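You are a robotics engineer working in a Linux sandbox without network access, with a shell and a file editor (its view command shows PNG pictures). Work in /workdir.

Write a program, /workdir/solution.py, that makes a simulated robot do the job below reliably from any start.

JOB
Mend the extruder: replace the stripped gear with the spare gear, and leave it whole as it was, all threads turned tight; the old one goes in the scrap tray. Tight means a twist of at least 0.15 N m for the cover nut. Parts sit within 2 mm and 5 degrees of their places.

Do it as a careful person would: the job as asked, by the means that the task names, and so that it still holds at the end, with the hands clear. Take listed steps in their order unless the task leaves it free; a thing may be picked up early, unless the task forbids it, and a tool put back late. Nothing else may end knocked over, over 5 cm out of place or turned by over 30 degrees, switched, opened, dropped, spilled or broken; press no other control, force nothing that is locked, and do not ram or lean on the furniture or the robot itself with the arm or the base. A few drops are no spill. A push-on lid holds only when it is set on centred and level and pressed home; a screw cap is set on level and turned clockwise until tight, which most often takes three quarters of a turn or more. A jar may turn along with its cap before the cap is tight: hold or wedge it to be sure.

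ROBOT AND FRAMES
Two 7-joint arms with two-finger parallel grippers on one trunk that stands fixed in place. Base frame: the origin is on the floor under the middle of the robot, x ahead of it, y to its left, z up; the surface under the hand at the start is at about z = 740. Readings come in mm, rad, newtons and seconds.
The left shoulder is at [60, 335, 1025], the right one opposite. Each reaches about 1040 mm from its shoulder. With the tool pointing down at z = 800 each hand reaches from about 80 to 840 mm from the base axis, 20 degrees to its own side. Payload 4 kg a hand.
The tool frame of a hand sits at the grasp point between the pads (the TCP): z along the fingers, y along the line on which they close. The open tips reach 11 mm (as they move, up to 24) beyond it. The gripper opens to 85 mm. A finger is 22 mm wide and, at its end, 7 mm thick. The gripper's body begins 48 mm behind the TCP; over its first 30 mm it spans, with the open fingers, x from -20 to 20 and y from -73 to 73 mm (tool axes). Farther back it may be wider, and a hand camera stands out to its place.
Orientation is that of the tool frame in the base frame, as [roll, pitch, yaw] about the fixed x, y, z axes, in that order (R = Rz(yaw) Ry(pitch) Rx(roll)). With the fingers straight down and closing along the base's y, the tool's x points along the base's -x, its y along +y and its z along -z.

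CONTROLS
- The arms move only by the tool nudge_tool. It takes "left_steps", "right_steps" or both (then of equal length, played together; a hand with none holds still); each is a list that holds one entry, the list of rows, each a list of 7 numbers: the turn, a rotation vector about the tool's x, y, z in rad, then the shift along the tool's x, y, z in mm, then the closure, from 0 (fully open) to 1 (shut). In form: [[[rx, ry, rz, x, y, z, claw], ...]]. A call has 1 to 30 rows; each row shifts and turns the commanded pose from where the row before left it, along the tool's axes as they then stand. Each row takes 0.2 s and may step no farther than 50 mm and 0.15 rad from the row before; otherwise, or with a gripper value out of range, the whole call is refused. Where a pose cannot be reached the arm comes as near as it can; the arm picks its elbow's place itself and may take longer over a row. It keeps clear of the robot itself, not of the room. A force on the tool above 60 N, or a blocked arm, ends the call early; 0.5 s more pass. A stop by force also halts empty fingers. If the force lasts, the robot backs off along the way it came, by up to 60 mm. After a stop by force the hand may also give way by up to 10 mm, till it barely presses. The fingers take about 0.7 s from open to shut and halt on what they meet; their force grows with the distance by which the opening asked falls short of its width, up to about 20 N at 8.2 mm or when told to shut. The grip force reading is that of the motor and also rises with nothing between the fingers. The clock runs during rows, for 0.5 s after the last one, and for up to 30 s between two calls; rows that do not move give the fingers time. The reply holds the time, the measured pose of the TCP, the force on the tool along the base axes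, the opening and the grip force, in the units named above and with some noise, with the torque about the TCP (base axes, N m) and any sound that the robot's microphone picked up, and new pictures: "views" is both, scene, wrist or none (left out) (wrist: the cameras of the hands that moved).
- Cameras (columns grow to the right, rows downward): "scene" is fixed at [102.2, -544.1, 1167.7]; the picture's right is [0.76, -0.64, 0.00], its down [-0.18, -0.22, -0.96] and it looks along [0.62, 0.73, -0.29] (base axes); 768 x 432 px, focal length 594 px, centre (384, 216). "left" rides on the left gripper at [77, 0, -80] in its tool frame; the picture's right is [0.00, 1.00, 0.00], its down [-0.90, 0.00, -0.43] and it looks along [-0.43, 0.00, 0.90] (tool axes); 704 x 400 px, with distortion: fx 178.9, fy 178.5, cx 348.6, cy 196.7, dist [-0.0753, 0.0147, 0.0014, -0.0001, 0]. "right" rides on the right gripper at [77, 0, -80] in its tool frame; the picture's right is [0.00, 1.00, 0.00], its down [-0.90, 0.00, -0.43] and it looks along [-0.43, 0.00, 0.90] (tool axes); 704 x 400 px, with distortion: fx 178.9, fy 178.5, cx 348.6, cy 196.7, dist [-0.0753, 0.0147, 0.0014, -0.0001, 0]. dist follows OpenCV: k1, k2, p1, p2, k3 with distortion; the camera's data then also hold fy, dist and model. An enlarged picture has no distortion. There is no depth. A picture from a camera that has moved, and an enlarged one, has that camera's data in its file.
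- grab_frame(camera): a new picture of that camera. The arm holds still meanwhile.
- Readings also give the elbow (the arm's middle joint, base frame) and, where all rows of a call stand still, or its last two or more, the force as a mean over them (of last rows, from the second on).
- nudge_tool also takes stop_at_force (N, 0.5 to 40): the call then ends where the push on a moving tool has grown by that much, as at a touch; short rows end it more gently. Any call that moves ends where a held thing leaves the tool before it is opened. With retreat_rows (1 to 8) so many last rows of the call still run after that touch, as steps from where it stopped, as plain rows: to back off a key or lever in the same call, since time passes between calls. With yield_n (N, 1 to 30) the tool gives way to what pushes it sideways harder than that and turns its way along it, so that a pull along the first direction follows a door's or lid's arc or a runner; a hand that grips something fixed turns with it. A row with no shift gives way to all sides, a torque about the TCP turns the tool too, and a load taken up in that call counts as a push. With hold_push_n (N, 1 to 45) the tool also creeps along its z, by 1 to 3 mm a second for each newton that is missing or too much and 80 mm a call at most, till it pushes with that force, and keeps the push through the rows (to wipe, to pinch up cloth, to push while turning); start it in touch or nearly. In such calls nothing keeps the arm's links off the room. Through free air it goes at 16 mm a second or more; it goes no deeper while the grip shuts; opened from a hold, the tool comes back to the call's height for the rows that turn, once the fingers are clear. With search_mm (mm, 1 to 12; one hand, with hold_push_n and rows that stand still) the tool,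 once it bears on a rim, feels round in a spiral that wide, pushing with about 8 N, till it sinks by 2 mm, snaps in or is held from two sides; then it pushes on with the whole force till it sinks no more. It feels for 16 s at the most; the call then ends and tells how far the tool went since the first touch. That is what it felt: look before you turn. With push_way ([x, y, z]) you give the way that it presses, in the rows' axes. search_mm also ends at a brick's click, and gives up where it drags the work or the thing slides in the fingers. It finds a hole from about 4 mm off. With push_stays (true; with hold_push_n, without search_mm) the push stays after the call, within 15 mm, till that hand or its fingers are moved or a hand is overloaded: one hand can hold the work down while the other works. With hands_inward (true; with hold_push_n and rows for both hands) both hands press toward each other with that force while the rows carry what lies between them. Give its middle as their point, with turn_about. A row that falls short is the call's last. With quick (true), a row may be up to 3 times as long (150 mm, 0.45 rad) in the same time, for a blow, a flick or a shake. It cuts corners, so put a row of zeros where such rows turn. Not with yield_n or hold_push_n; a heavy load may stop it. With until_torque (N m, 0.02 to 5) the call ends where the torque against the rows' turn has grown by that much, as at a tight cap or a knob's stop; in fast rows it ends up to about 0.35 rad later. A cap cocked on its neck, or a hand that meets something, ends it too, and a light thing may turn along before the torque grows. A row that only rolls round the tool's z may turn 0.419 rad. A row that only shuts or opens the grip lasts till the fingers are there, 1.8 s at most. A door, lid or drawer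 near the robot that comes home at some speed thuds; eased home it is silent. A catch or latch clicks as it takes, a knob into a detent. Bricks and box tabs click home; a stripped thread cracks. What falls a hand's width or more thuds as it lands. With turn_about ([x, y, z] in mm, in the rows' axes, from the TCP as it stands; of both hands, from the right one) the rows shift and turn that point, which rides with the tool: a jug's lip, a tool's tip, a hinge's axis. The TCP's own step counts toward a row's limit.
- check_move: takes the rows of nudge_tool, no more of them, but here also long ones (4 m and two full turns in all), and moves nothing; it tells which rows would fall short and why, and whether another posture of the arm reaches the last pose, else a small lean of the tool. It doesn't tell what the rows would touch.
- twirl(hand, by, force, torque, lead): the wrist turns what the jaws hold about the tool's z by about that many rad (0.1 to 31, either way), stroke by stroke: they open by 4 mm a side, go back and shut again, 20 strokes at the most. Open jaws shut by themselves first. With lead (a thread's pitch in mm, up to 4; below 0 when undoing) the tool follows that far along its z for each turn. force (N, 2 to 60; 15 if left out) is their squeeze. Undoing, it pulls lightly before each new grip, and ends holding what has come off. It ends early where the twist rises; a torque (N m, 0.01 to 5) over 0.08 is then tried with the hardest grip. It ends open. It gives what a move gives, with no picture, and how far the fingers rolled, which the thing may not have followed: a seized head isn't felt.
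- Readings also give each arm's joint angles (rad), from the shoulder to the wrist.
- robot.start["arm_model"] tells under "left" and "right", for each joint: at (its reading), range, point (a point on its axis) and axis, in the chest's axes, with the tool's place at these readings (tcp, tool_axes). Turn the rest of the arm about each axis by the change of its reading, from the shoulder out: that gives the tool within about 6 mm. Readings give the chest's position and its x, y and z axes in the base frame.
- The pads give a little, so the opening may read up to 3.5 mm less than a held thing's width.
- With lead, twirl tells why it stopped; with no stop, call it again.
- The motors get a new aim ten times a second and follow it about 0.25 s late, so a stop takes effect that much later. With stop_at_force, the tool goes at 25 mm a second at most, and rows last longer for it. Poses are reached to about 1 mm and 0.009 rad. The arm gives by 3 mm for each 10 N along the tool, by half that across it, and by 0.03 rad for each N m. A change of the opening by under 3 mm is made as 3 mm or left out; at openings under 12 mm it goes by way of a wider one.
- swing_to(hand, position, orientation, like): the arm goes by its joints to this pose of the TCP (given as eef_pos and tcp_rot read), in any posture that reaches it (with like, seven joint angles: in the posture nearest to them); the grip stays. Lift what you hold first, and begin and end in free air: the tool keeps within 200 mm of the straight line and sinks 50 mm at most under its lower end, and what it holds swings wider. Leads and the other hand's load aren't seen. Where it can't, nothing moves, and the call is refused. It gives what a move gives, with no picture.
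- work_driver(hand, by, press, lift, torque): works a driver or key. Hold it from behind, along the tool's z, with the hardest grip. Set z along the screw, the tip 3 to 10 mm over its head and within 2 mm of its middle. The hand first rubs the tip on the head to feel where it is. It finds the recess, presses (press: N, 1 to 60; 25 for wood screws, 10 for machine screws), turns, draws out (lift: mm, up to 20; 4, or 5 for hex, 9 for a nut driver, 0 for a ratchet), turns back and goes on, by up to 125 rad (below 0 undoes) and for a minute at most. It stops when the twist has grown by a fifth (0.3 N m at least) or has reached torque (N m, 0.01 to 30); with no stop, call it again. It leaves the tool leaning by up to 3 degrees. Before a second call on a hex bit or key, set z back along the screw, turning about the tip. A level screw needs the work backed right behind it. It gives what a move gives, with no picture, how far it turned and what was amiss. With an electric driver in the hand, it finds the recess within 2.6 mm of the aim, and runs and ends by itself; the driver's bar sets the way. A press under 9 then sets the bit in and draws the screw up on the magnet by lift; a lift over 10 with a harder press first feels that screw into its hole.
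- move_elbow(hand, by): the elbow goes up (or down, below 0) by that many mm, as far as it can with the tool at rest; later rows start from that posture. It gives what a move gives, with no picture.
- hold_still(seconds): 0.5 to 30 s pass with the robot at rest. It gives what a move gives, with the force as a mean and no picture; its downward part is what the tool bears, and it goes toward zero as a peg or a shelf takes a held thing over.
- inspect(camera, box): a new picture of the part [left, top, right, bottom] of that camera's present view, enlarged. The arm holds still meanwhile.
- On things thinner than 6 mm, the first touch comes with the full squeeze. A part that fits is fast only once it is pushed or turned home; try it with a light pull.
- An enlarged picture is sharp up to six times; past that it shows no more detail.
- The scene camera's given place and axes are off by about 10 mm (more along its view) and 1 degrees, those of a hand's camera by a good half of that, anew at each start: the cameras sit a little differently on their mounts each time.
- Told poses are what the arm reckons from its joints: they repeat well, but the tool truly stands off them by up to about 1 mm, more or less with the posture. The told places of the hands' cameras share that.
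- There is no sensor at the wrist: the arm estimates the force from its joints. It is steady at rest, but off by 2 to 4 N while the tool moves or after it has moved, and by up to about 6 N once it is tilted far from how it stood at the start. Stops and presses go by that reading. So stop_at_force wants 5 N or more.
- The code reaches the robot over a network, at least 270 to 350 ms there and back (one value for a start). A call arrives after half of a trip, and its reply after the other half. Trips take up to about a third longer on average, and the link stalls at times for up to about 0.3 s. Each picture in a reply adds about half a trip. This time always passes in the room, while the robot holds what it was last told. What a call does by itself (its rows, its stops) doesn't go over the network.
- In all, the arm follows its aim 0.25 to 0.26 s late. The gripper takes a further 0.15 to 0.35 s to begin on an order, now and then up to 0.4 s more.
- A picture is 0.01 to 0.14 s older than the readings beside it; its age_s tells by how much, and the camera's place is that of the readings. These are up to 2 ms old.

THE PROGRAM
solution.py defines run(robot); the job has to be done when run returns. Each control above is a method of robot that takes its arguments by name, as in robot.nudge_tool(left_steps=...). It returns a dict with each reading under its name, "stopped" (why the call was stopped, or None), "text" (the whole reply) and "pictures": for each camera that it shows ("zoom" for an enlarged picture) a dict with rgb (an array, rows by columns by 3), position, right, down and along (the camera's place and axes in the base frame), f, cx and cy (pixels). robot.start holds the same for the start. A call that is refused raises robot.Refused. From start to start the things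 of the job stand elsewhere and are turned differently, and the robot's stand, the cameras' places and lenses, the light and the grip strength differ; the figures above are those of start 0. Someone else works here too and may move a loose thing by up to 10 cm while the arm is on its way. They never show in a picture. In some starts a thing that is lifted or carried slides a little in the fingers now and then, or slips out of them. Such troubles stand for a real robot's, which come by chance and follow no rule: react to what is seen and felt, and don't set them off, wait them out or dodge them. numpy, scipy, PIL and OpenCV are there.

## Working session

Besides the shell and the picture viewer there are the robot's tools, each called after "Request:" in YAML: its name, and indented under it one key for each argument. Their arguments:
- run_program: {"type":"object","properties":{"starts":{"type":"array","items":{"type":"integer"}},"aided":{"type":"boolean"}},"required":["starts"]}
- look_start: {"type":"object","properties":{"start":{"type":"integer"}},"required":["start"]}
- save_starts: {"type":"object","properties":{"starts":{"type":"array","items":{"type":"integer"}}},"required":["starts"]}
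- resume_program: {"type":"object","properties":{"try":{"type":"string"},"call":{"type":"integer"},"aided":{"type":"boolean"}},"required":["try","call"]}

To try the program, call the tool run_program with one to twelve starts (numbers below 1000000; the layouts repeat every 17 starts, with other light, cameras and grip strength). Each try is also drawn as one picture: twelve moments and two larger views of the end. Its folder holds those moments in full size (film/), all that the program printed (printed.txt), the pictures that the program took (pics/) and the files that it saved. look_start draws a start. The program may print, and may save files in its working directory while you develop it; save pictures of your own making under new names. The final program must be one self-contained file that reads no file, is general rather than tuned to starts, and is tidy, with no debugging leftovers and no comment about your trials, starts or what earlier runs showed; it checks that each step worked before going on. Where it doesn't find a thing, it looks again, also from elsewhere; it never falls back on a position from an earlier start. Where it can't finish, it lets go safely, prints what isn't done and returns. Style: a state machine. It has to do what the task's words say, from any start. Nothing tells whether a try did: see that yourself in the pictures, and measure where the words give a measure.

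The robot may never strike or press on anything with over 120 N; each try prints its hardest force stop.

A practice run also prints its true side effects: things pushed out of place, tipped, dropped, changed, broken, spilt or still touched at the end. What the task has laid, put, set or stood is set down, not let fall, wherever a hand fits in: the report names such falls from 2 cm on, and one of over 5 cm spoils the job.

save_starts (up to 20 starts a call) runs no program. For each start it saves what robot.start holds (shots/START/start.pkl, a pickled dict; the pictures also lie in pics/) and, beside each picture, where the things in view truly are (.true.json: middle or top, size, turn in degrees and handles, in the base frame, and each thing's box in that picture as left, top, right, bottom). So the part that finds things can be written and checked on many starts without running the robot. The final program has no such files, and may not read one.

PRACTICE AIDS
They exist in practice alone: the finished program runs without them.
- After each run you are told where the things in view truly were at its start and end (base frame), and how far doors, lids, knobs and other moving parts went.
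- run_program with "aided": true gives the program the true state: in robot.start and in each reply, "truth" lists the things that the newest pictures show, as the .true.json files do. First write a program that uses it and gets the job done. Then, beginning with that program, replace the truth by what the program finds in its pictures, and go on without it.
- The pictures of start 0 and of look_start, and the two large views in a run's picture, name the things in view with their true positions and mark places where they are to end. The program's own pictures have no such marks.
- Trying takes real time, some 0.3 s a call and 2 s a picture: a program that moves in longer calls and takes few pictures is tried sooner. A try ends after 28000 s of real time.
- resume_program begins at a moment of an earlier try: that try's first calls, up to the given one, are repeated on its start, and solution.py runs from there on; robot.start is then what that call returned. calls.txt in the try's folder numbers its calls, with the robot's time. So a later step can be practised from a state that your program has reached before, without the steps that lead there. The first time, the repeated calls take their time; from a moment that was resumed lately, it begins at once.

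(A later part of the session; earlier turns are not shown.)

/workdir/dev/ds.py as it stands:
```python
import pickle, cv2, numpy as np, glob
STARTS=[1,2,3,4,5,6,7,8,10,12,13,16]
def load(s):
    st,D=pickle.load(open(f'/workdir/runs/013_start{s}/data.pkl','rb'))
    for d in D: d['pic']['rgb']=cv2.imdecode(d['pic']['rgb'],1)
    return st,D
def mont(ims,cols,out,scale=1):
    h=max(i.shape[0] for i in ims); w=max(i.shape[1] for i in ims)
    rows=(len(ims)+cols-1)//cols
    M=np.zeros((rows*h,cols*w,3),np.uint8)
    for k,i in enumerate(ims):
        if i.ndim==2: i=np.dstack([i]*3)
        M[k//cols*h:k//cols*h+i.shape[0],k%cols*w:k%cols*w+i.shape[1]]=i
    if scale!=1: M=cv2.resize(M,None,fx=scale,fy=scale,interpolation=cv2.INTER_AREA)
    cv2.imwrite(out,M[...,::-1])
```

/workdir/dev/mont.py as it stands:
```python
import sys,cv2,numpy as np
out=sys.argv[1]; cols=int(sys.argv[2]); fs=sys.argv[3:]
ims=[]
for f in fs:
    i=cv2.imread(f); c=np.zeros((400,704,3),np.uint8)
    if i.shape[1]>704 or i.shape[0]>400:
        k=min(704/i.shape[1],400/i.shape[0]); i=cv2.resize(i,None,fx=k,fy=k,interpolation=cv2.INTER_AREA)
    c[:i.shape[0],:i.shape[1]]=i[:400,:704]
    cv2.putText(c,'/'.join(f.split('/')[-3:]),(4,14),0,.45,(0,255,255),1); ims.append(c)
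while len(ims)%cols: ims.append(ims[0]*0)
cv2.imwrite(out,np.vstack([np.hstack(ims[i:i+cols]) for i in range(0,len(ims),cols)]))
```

View /workdir/dev/m.png

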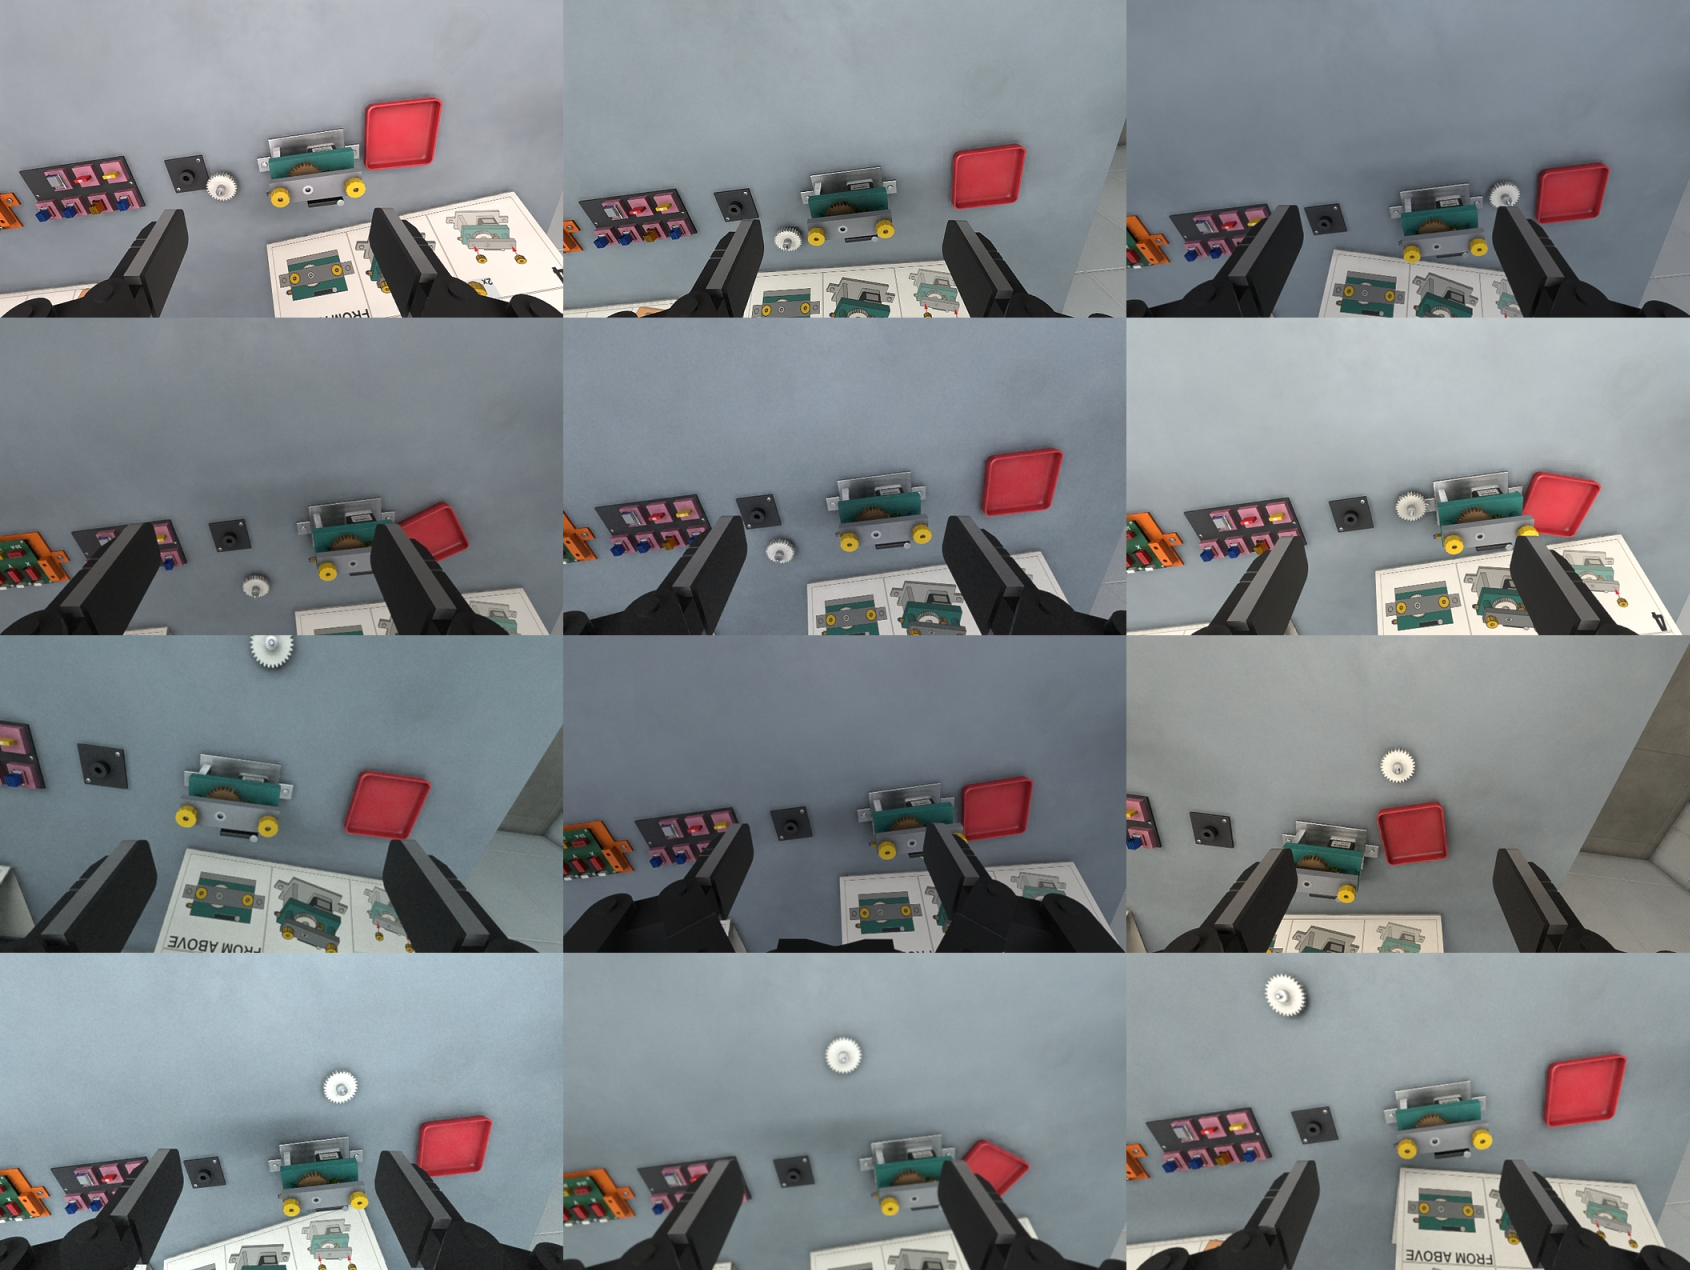

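View /workdir/dev/m2.png

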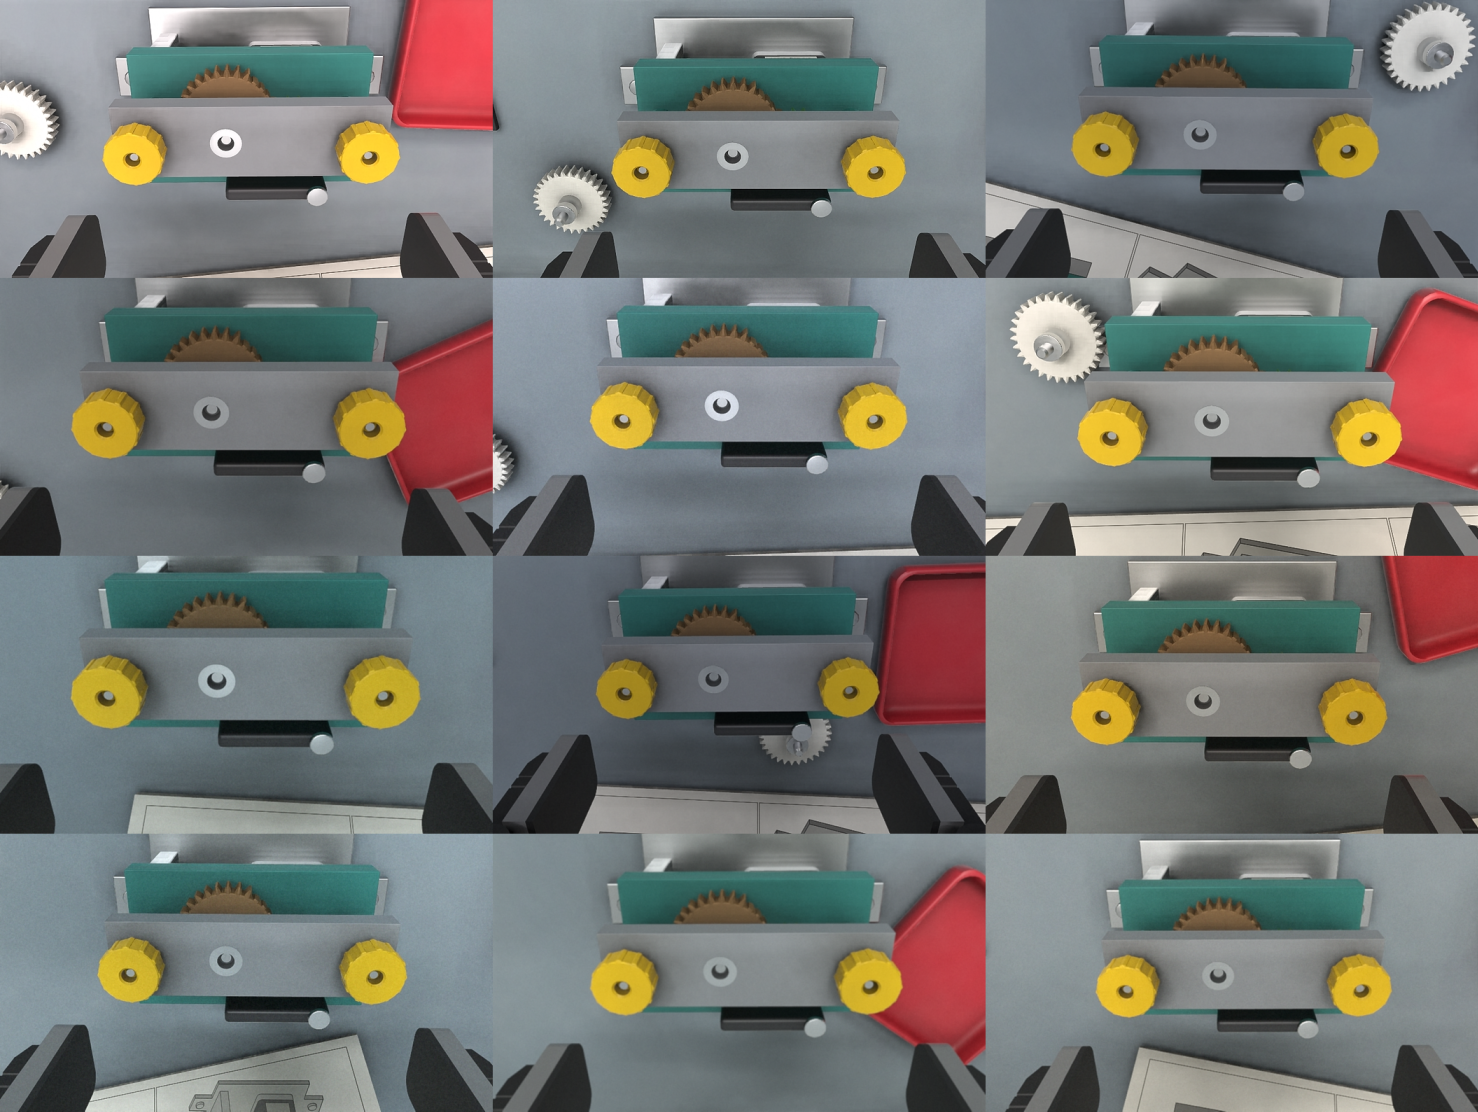

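View /workdir/dev/m3.png

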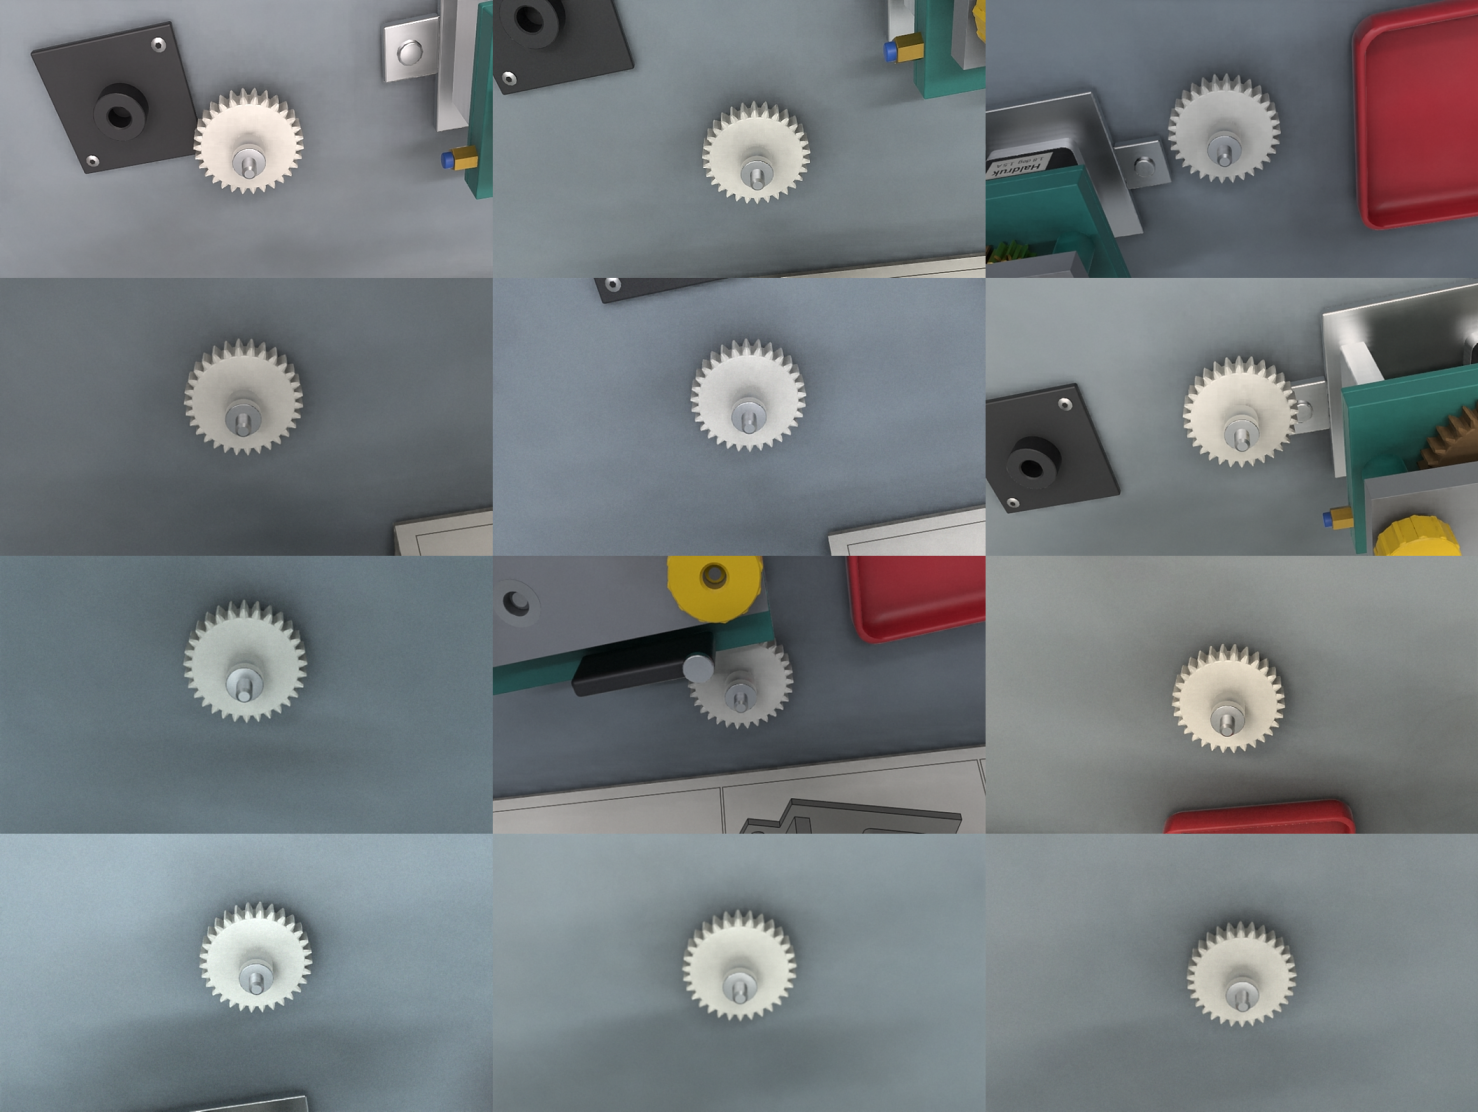

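```bash
cd /workdir/dev; ls ../runs/00[5-8]_start0/pics/*zoom.png; python mont.py m.png 4 ../runs/00[5-8]_start0/pics/*zoom.png; python -c "
import cv2;i=cv2.imread('m.png');print(i.shape);cv2.imwrite('m.png',cv2.resize(i,None,fx=.7,fy=.7,interpolation=cv2.INTER_AREA))"
```

```text
../runs/005_start0/pics/051_zoom.png
../runs/005_start0/pics/056_zoom.png
../runs/005_start0/pics/075_zoom.png
../runs/005_start0/pics/078_zoom.png
../runs/006_start0/pics/081_zoom.png
../runs/006_start0/pics/087_zoom.png
../runs/006_start0/pics/092_zoom.png
../runs/006_start0/pics/096_zoom.png
../runs/006_start0/pics/099_zoom.png
../runs/006_start0/pics/102_zoom.png
../runs/006_start0/pics/105_zoom.png
../runs/007_start0/pics/084_zoom.png
../runs/007_start0/pics/087_zoom.png
../runs/007_start0/pics/091_zoom.png
../runs/007_start0/pics/096_zoom.png
../runs/007_start0/pics/101_zoom.png
../runs/007_start0/pics/105_zoom.png
../runs/007_start0/pics/109_zoom.png
../runs/007_start0/pics/116_zoom.png
../runs/007_start0/pics/121_zoom.png
../runs/007_start0/pics/124_zoom.png
../runs/007_start0/pics/128_zoom.png
../runs/007_start0/pics/132_zoom.png
../runs/007_start0/pics/135_zoom.png
../runs/007_start0/pics/139_zoom.png
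../runs/007_start0/pics/142_zoom.png
../runs/007_start0/pics/146_zoom.png
../runs/007_start0/pics/156_zoom.png
../runs/008_start0/pics/163_zoom.png
../runs/008_start0/pics/173_zoom.png
../runs/008_start0/pics/176_zoom.png
../runs/008_start0/pics/180_zoom.png
../runs/008_start0/pics/191_zoom.png
../runs/008_start0/pics/194_zoom.png
../runs/008_start0/pics/210_zoom.png
(3600, 2816, 3)
```

View /workdir/dev/m.png

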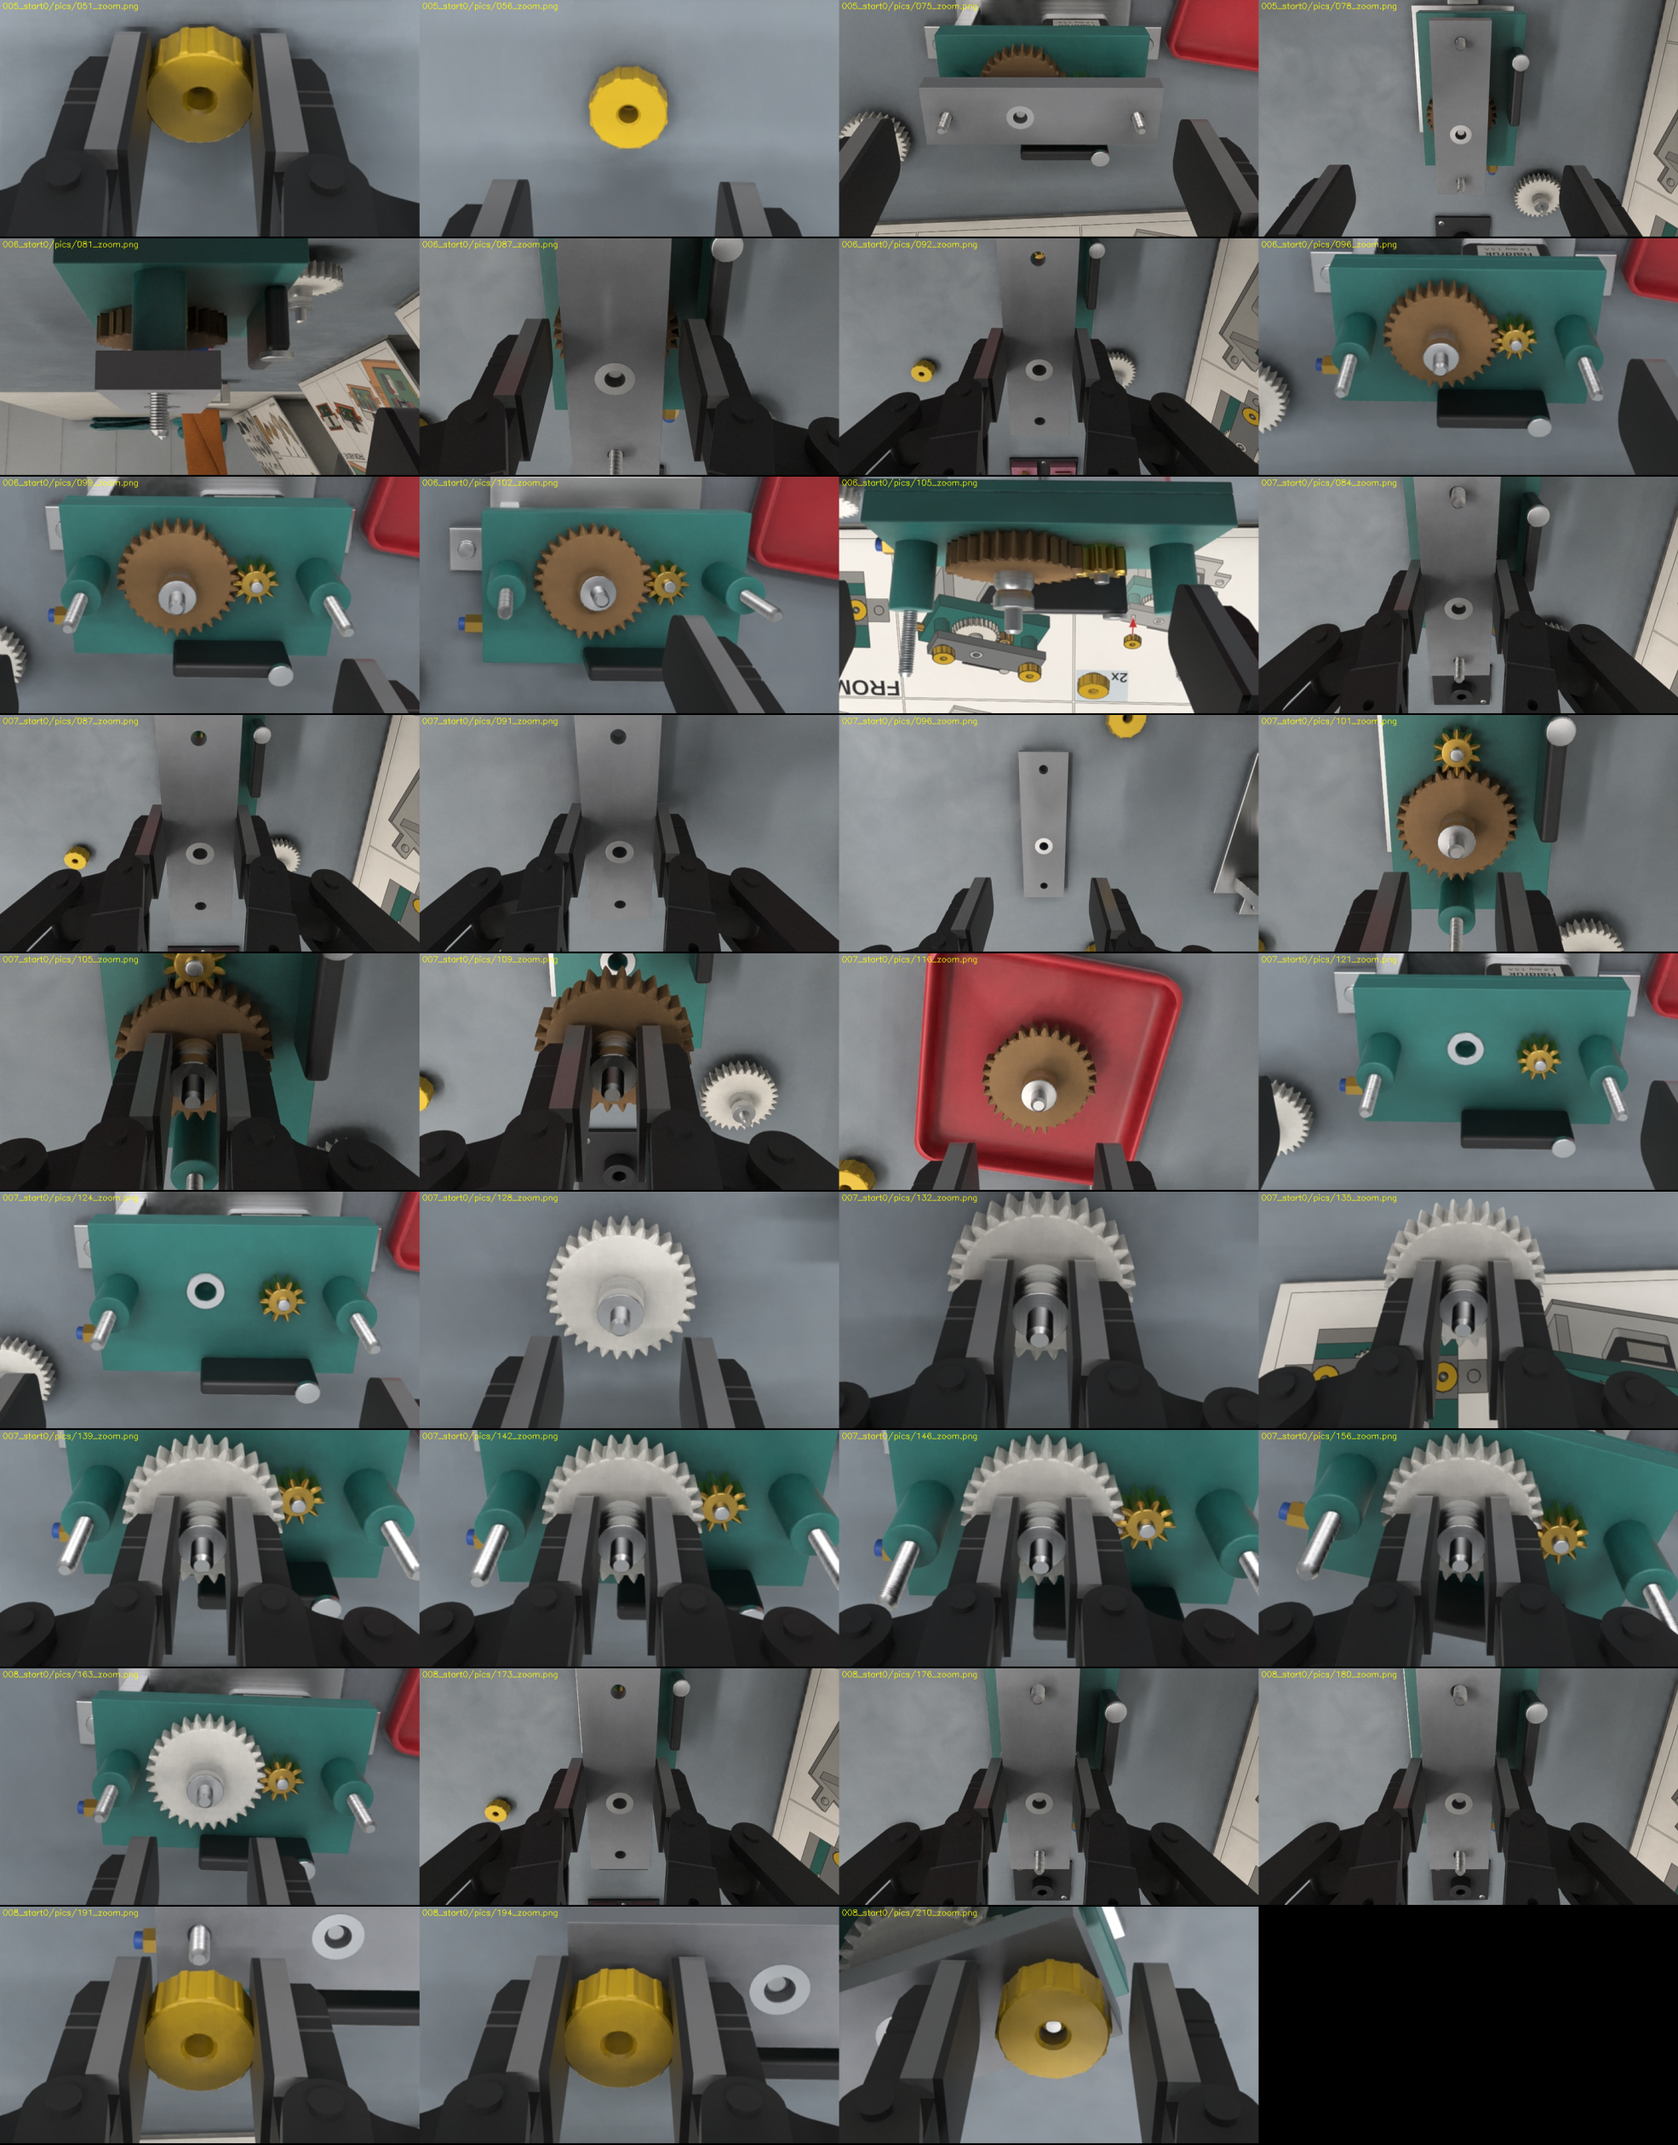

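```bash
cd /workdir/dev; cat > eng.py <<'E'
import cv2
import numpy as np
from scipy.spatial.transform import Rotation

X, Y, Z = np.eye(3)
BRIGHT = np.array([1, 1, 1]) / 3
YELLOW = np.array([.5, .5, -1])

def frame(position=(0, 0, 0), turn=(0, 0, 0)):
    pose = np.eye(4)
    turn = np.asarray(turn, float)
    pose[:3, :3] = turn if turn.ndim == 2 else Rotation.from_rotvec(turn).as_matrix()
    pose[:3, 3] = position
    return pose
inv=np.linalg.inv
def apply(pose, points):
    return np.asarray(points, float) @ pose[:3, :3].T + pose[:3, 3]
def campose(p):
    R=np.column_stack([p['right'],p['down'],p['along']])
    return frame(p['position'],Rotation.from_matrix(R).as_matrix())

class View:
    def __init__(s,pic,pose,tool,width):
        s.rgb=pic['rgb'].astype(np.float32); s.pose=pose; s.tool=tool; s.width=width
        s.f=np.array([pic['f'],pic.get('fy',pic['f'])]); s.c=np.array([pic['cx'],pic['cy']])
        s.dist=pic.get('dist')
    def project(s,q):
        xy=q[...,:2]/q[...,2:]
        return xy*s.f+s.c
    def pixels(s,P): return s.project(apply(inv(s.pose),P))

def sample(img,uv):
    uv=uv.astype(np.float32)
    return cv2.remap(img,uv[...,0],uv[...,1],cv2.INTER_LINEAR,borderMode=cv2.BORDER_REPLICATE)

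def loop(points,sign,spacing=None,closed=True):
    """segments a,b,sign"""
    a=np.asarray(points,float); b=np.roll(a,-1,0)
    if not closed: a,b=a[:-1],b[:-1]
    out=[]
    for p,q in zip(a,b):
        n=1 if spacing is None else max(1,int(np.linalg.norm(q-p)/spacing))
        for i in range(n): out.append([*(p+(q-p)*i/n),*(p+(q-p)*(i+1)/n),sign])
    return np.array(out)
def circle(r,z,n=48,x=0,y=0):
    a=np.arange(n)*2*np.pi/n
    return np.column_stack([x+r*np.cos(a),y+r*np.sin(a),np.full(n,z)])
def nut_edges(eye,r=10.8,h=6.8):
    P=np.vstack([circle(r,h),circle(r,-h)])
    d=-eye/np.linalg.norm(eye); u=np.cross(d,X if abs(d[0])<.9 else Y); u/=np.linalg.norm(u); v=np.cross(d,u)
    Q=P-eye; xy=np.column_stack([Q@u,Q@v])/(Q@d)[:,None]
    k=cv2.convexHull((xy*1000).astype(np.float32),returnPoints=False,clockwise=True).ravel()
    return loop(P[k],1,1.3)
def measure(view,pose,E,chan,L=5):
    """edge offsets along normals"""
    a=view.pixels(apply(pose,E[:,:3])); b=view.pixels(apply(pose,E[:,3:6]))
    m=(a+b)/2; t=b-a; t/=np.linalg.norm(t,axis=1,keepdims=True)+1e-9
    n=np.column_stack([-t[:,1],t[:,0]])
    s=np.arange(-L-1,L+1.01,.5)
    prof=sample(chan,m[:,None]+s[None,:,None]*n[:,None])
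    g=-(prof[:,4:]-prof[:,:-4])/2; s=s[2:-2]
    g=np.where(E[:,6:]==0,abs(g),g*E[:,6:])
    k=np.clip(g.argmax(1),1,len(s)-2); i=np.arange(len(k))
    y0,y1,y2=g[i,k-1],g[i,k],g[i,k+1]
    off=s[k]+.5*np.clip(.5*(y0-y2)/np.minimum(y0-2*y1+y2,-1e-6),-1,1)
    H,W=chan.shape
    ok=(m[:,0]>L)&(m[:,0]<W-L)&(m[:,1]>L)&(m[:,1]<H-L)
    return m+off[:,None]*n,n,y1*ok
E
cat > a.py <<'E'
from ds import *
from eng import *
from scipy.optimize import least_squares
np.set_printoptions(precision=2,suppress=True,linewidth=170)
out={}
for s in STARTS:
    st,D=load(s)
    V=[d for d in D if d['tag'].startswith('view')]; h=V[0]['hand']
    T0=frame(st[h+'_eef_pos'],Rotation.from_euler('xyz',st[h+'_tcp_rot']).as_matrix())
    M0=inv(T0)@campose(st['pictures'][h])
    nuts=[np.array(t['centre'],float) for t in st['truth'] if 'cover nut' in t['name'] and 'centre' in t]
    views=[]
    for d in V:
        C=campose(d['pic']); v=View(d['pic'],C,C@inv(M0),d['width']); v.ch=cv2.GaussianBlur(v.rgb@YELLOW.astype(np.float32),(0,0),1); views.append(v)
    x=np.zeros(11)
    def setx(x):
        for v in views: v.pose=v.tool@M0@frame(x[:3],x[3:6]/100)
    for it,L in enumerate([40,30,20,10,5,4,4]):
        setx(x); obs=[]
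        for v in views:
            for n in nuts:
                P=frame(n+x[6:9]); eye=apply(inv(P),v.pose[:3,3])
                E=nut_edges(eye,10.8+x[9],6.8+x[10]); q,nn,w=measure(v,P,E,v.ch,L)
                ok=w>12
                mid=(E[ok,:3]+E[ok,3:6])/2/[10.8+x[9],10.8+x[9],6.8+x[10]]
                obs.append((v,n,mid,q[ok],nn[ok]))
        def res(x):
            setx(x)
            return np.concatenate([((v.pixels(n+x[6:9]+mid*[10.8+x[9],10.8+x[9],6.8+x[10]])-q)*nn).sum(1) for v,n,mid,q,nn in obs]+[x[6:9]*(3 if it<3 else .5),x[9:]*(100 if it<3 else 0)])
        r=least_squares(res,x,loss='soft_l1',f_scale=1); x=r.x
    print(s,h,M0[:3,3],'f',st['pictures'][h]['f'],'dcam',x[:6],'dnut',x[6:9],'rh',x[9:]+[10.8,6.8],'rms',np.median(abs(r.fun)).round(2))
    out[s]=(h,M0,M0@frame(x[:3],x[3:6]/100))
pickle.dump(out,open('mounts.pkl','wb'))
E
python a.py
```

```text
1 right [ 78.8    0.36 -80.7 ] f 178.9 dcam [-1.3  -0.19 -5.48  0.79  0.15  0.66] dnut [-1.89 -0.04  2.59] rh [11.2   4.52] rms 0.48
2 right [ 77.34  -1.4  -80.55] f 178.9 dcam [-5.62 -5.63 -7.87  0.21 -0.88 -0.1 ] dnut [-0.22 -1.47  3.65] rh [11.18  4.55] rms 0.57
3 right [ 75.62  -0.59 -80.5 ] f 178.9 dcam [ 0.41  1.18 -0.88 -0.69  1.1  -0.77] dnut [ 1.02 -0.78  3.92] rh [11.15  4.55] rms 0.57
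4 right [ 75.22   0.27 -80.78] f 178.9 dcam [ 5.45  2.94 12.9  -0.13 -0.8  -0.19] dnut [1.88 0.6  2.77] rh [11.13  4.6 ] rms 0.75
5 right [ 78.     0.02 -80.5 ] f 178.9 dcam [-3.69  4.97  3.73 -0.26  0.83 -0.31] dnut [-1.35 -0.31  3.52] rh [11.19  4.53] rms 0.57
6 right [ 76.4   -1.21 -80.6 ] f 178.9 dcam [-3.08 -1.47  7.41  0.21  0.15  0.16] dnut [ 0.14 -1.71  3.42] rh [11.22  4.54] rms 0.62
7 left [ 76.6   -0.35 -80.6 ] f 178.9 dcam [ 2.61  4.15 20.75 -0.94 -0.44  0.3 ] dnut [-0.26 -0.1   1.79] rh [11.17  4.53] rms 0.55
8 right [ 77.8    0.39 -80.2 ] f 178.9 dcam [  2.18   5.5  -13.25  -0.64  -1.01   0.31] dnut [-1.07  0.53  1.93] rh [11.16  4.58] rms 0.49
10 left [ 76.9    0.61 -80.6 ] f 178.9 dcam [ 3.07  1.24  2.3   1.77 -0.09 -0.15] dnut [-0.29  1.1   4.74] rh [11.16  4.56] rms 0.59
12 right [ 77.34   1.38 -80.76] f 178.9 dcam [-0.4   5.96  0.21  0.18 -0.88 -0.75] dnut [-0.07  1.66  4.35] rh [11.15  4.61] rms 0.56
13 right [ 75.7   -0.39 -80.7 ] f 178.9 dcam [-0.79  1.15  3.31  0.25  0.1  -0.17] dnut [ 1.52 -0.96  2.11] rh [11.16  4.55] rms 0.55
16 right [ 75.94  -0.49 -80.45] f 178.9 dcam [-3.76 -0.39 -6.67  0.14  0.35  0.4 ] dnut [0.56 0.47 3.06] rh [11.15  4.56] rms 0.46
```

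```bash
cd /workdir/dev; cat > b.py <<'E'
from ds import *
from eng import *
np.set_printoptions(precision=3,suppress=True,linewidth=170)
ims=[]
for s in STARTS:
    st,D=load(s)
    for d in D:
        if d['tag'] in('overA',):
            M=inv(frame(*d['pose']))@campose(d['pic']); print(s,d['hand'],M[:3,3],M[:3,2],M[:3,0],d['width'],[e['width'] for e in D if e['hand']==d['hand'] and e['tag'] in('open','narrow')])
    if s in (1,8):
        ims+=[cv2.resize((255*(d['pic']['rgb']/255.)**.55).astype(np.uint8),None,fx=1.4,fy=1.4,interpolation=cv2.INTER_CUBIC) for d in D if d['tag'] in('open','narrow') and d['hand']=='right']
mont(ims,2,'m.png')
E
python b.py
```

```text
1 left [ 76.982   0.377 -80.846] [-0.429  0.     0.903] [ 0.  1. -0.] 85.2 [85.2, 25.2]
1 right [ 78.264  -0.275 -80.3  ] [-0.43   0.001  0.903] [ 0.     1.    -0.001] 85.2 [85.2, 25.2]
2 left [ 78.361   0.952 -80.361] [-0.433 -0.004  0.901] [-0.002  1.     0.003] 85.2 [85.2, 25.9]
2 right [ 77.335  -1.337 -80.402] [-0.431  0.001  0.902] [ 0.001  1.    -0.001] 85.2 [85.2, 25.6]
3 left [ 77.513   0.674 -80.758] [-0.435 -0.     0.901] [0.001 1.    0.   ] 85.2 [85.2, 25.7]
3 right [ 76.041  -0.315 -80.696] [-0.433  0.004  0.901] [-0.002  1.    -0.006] 85.2 [85.2, 25.2]
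4 left [ 76.612  -0.664 -80.8  ] [-0.431  0.     0.902] [-0.001  1.    -0.001] 84.7 [85.3, 25.5]
4 right [ 75.629  -0.576 -80.401] [-0.43   0.001  0.903] [-0.001  1.    -0.001] 85.3 [85.3, 25.5]
5 left [ 77.977   0.133 -80.644] [-0.434 -0.001  0.901] [-0.003  1.    -0.   ] 85.2 [85.2, 25.2]
5 right [ 78.639  -0.716 -80.705] [-0.432  0.002  0.902] [ 0.001  1.    -0.002] 85.2 [85.2, 25.6]
6 left [ 77.746  -0.235 -80.4  ] [-0.433  0.001  0.901] [-0.001  1.    -0.001] 85.3 [85.3, 25.2]
6 right [ 76.297  -1.151 -80.5  ] [-0.431  0.     0.902] [0.001 1.    0.   ] 85.3 [85.3, 25.2]
7 left [ 76.272  -0.082 -81.   ] [-0.43   0.002  0.903] [ 0.002  1.    -0.001] 85.0 [85.0, 25.5]
7 right [ 75.895   0.709 -80.451] [-0.43   0.002  0.903] [-0.001  1.    -0.003] 85.0 [85.0, 25.5]
8 left [ 77.076   1.322 -80.457] [-0.43   0.     0.903] [-0.  1. -0.] 85.1 [85.1, 25.9]
8 right [ 78.088   0.487 -80.401] [-0.43   0.001  0.903] [ 0.001  1.    -0.001] 85.1 [85.1, 25.5]
10 left [ 77.8     1.195 -81.211] [-0.433 -0.001  0.902] [-0.001  1.     0.001] 85.1 [85.1, 25.9]
10 right [ 79.868   0.375 -80.   ] [-0.431  0.001  0.902] [ 0.     1.    -0.001] 85.1 [85.1, 25.3]
12 left [ 76.687   0.784 -80.694] [-0.432 -0.001  0.902] [0.    1.    0.001] 85.1 [85.1, 25.5]
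12 right [ 77.927   1.105 -81.293] [-0.433  0.004  0.901] [-0.     1.    -0.005] 85.1 [85.1, 25.5]
13 left [ 77.164  -0.168 -81.541] [-0.434 -0.007  0.901] [-0.001  1.     0.007] 85.3 [85.3, 25.6]
13 right [ 75.639  -0.216 -80.023] [-0.434  0.002  0.901] [ 0.     1.    -0.002] 85.3 [85.3, 25.6]
16 left [ 77.033  -0.309 -80.448] [-0.43   0.001  0.903] [ 0.002  1.    -0.   ] 84.8 [85.3, 25.2]
16 right [ 75.93   -0.246 -80.7  ] [-0.431  0.003  0.902] [ 0.001  1.    -0.002] 85.3 [85.3, 25.2]
```

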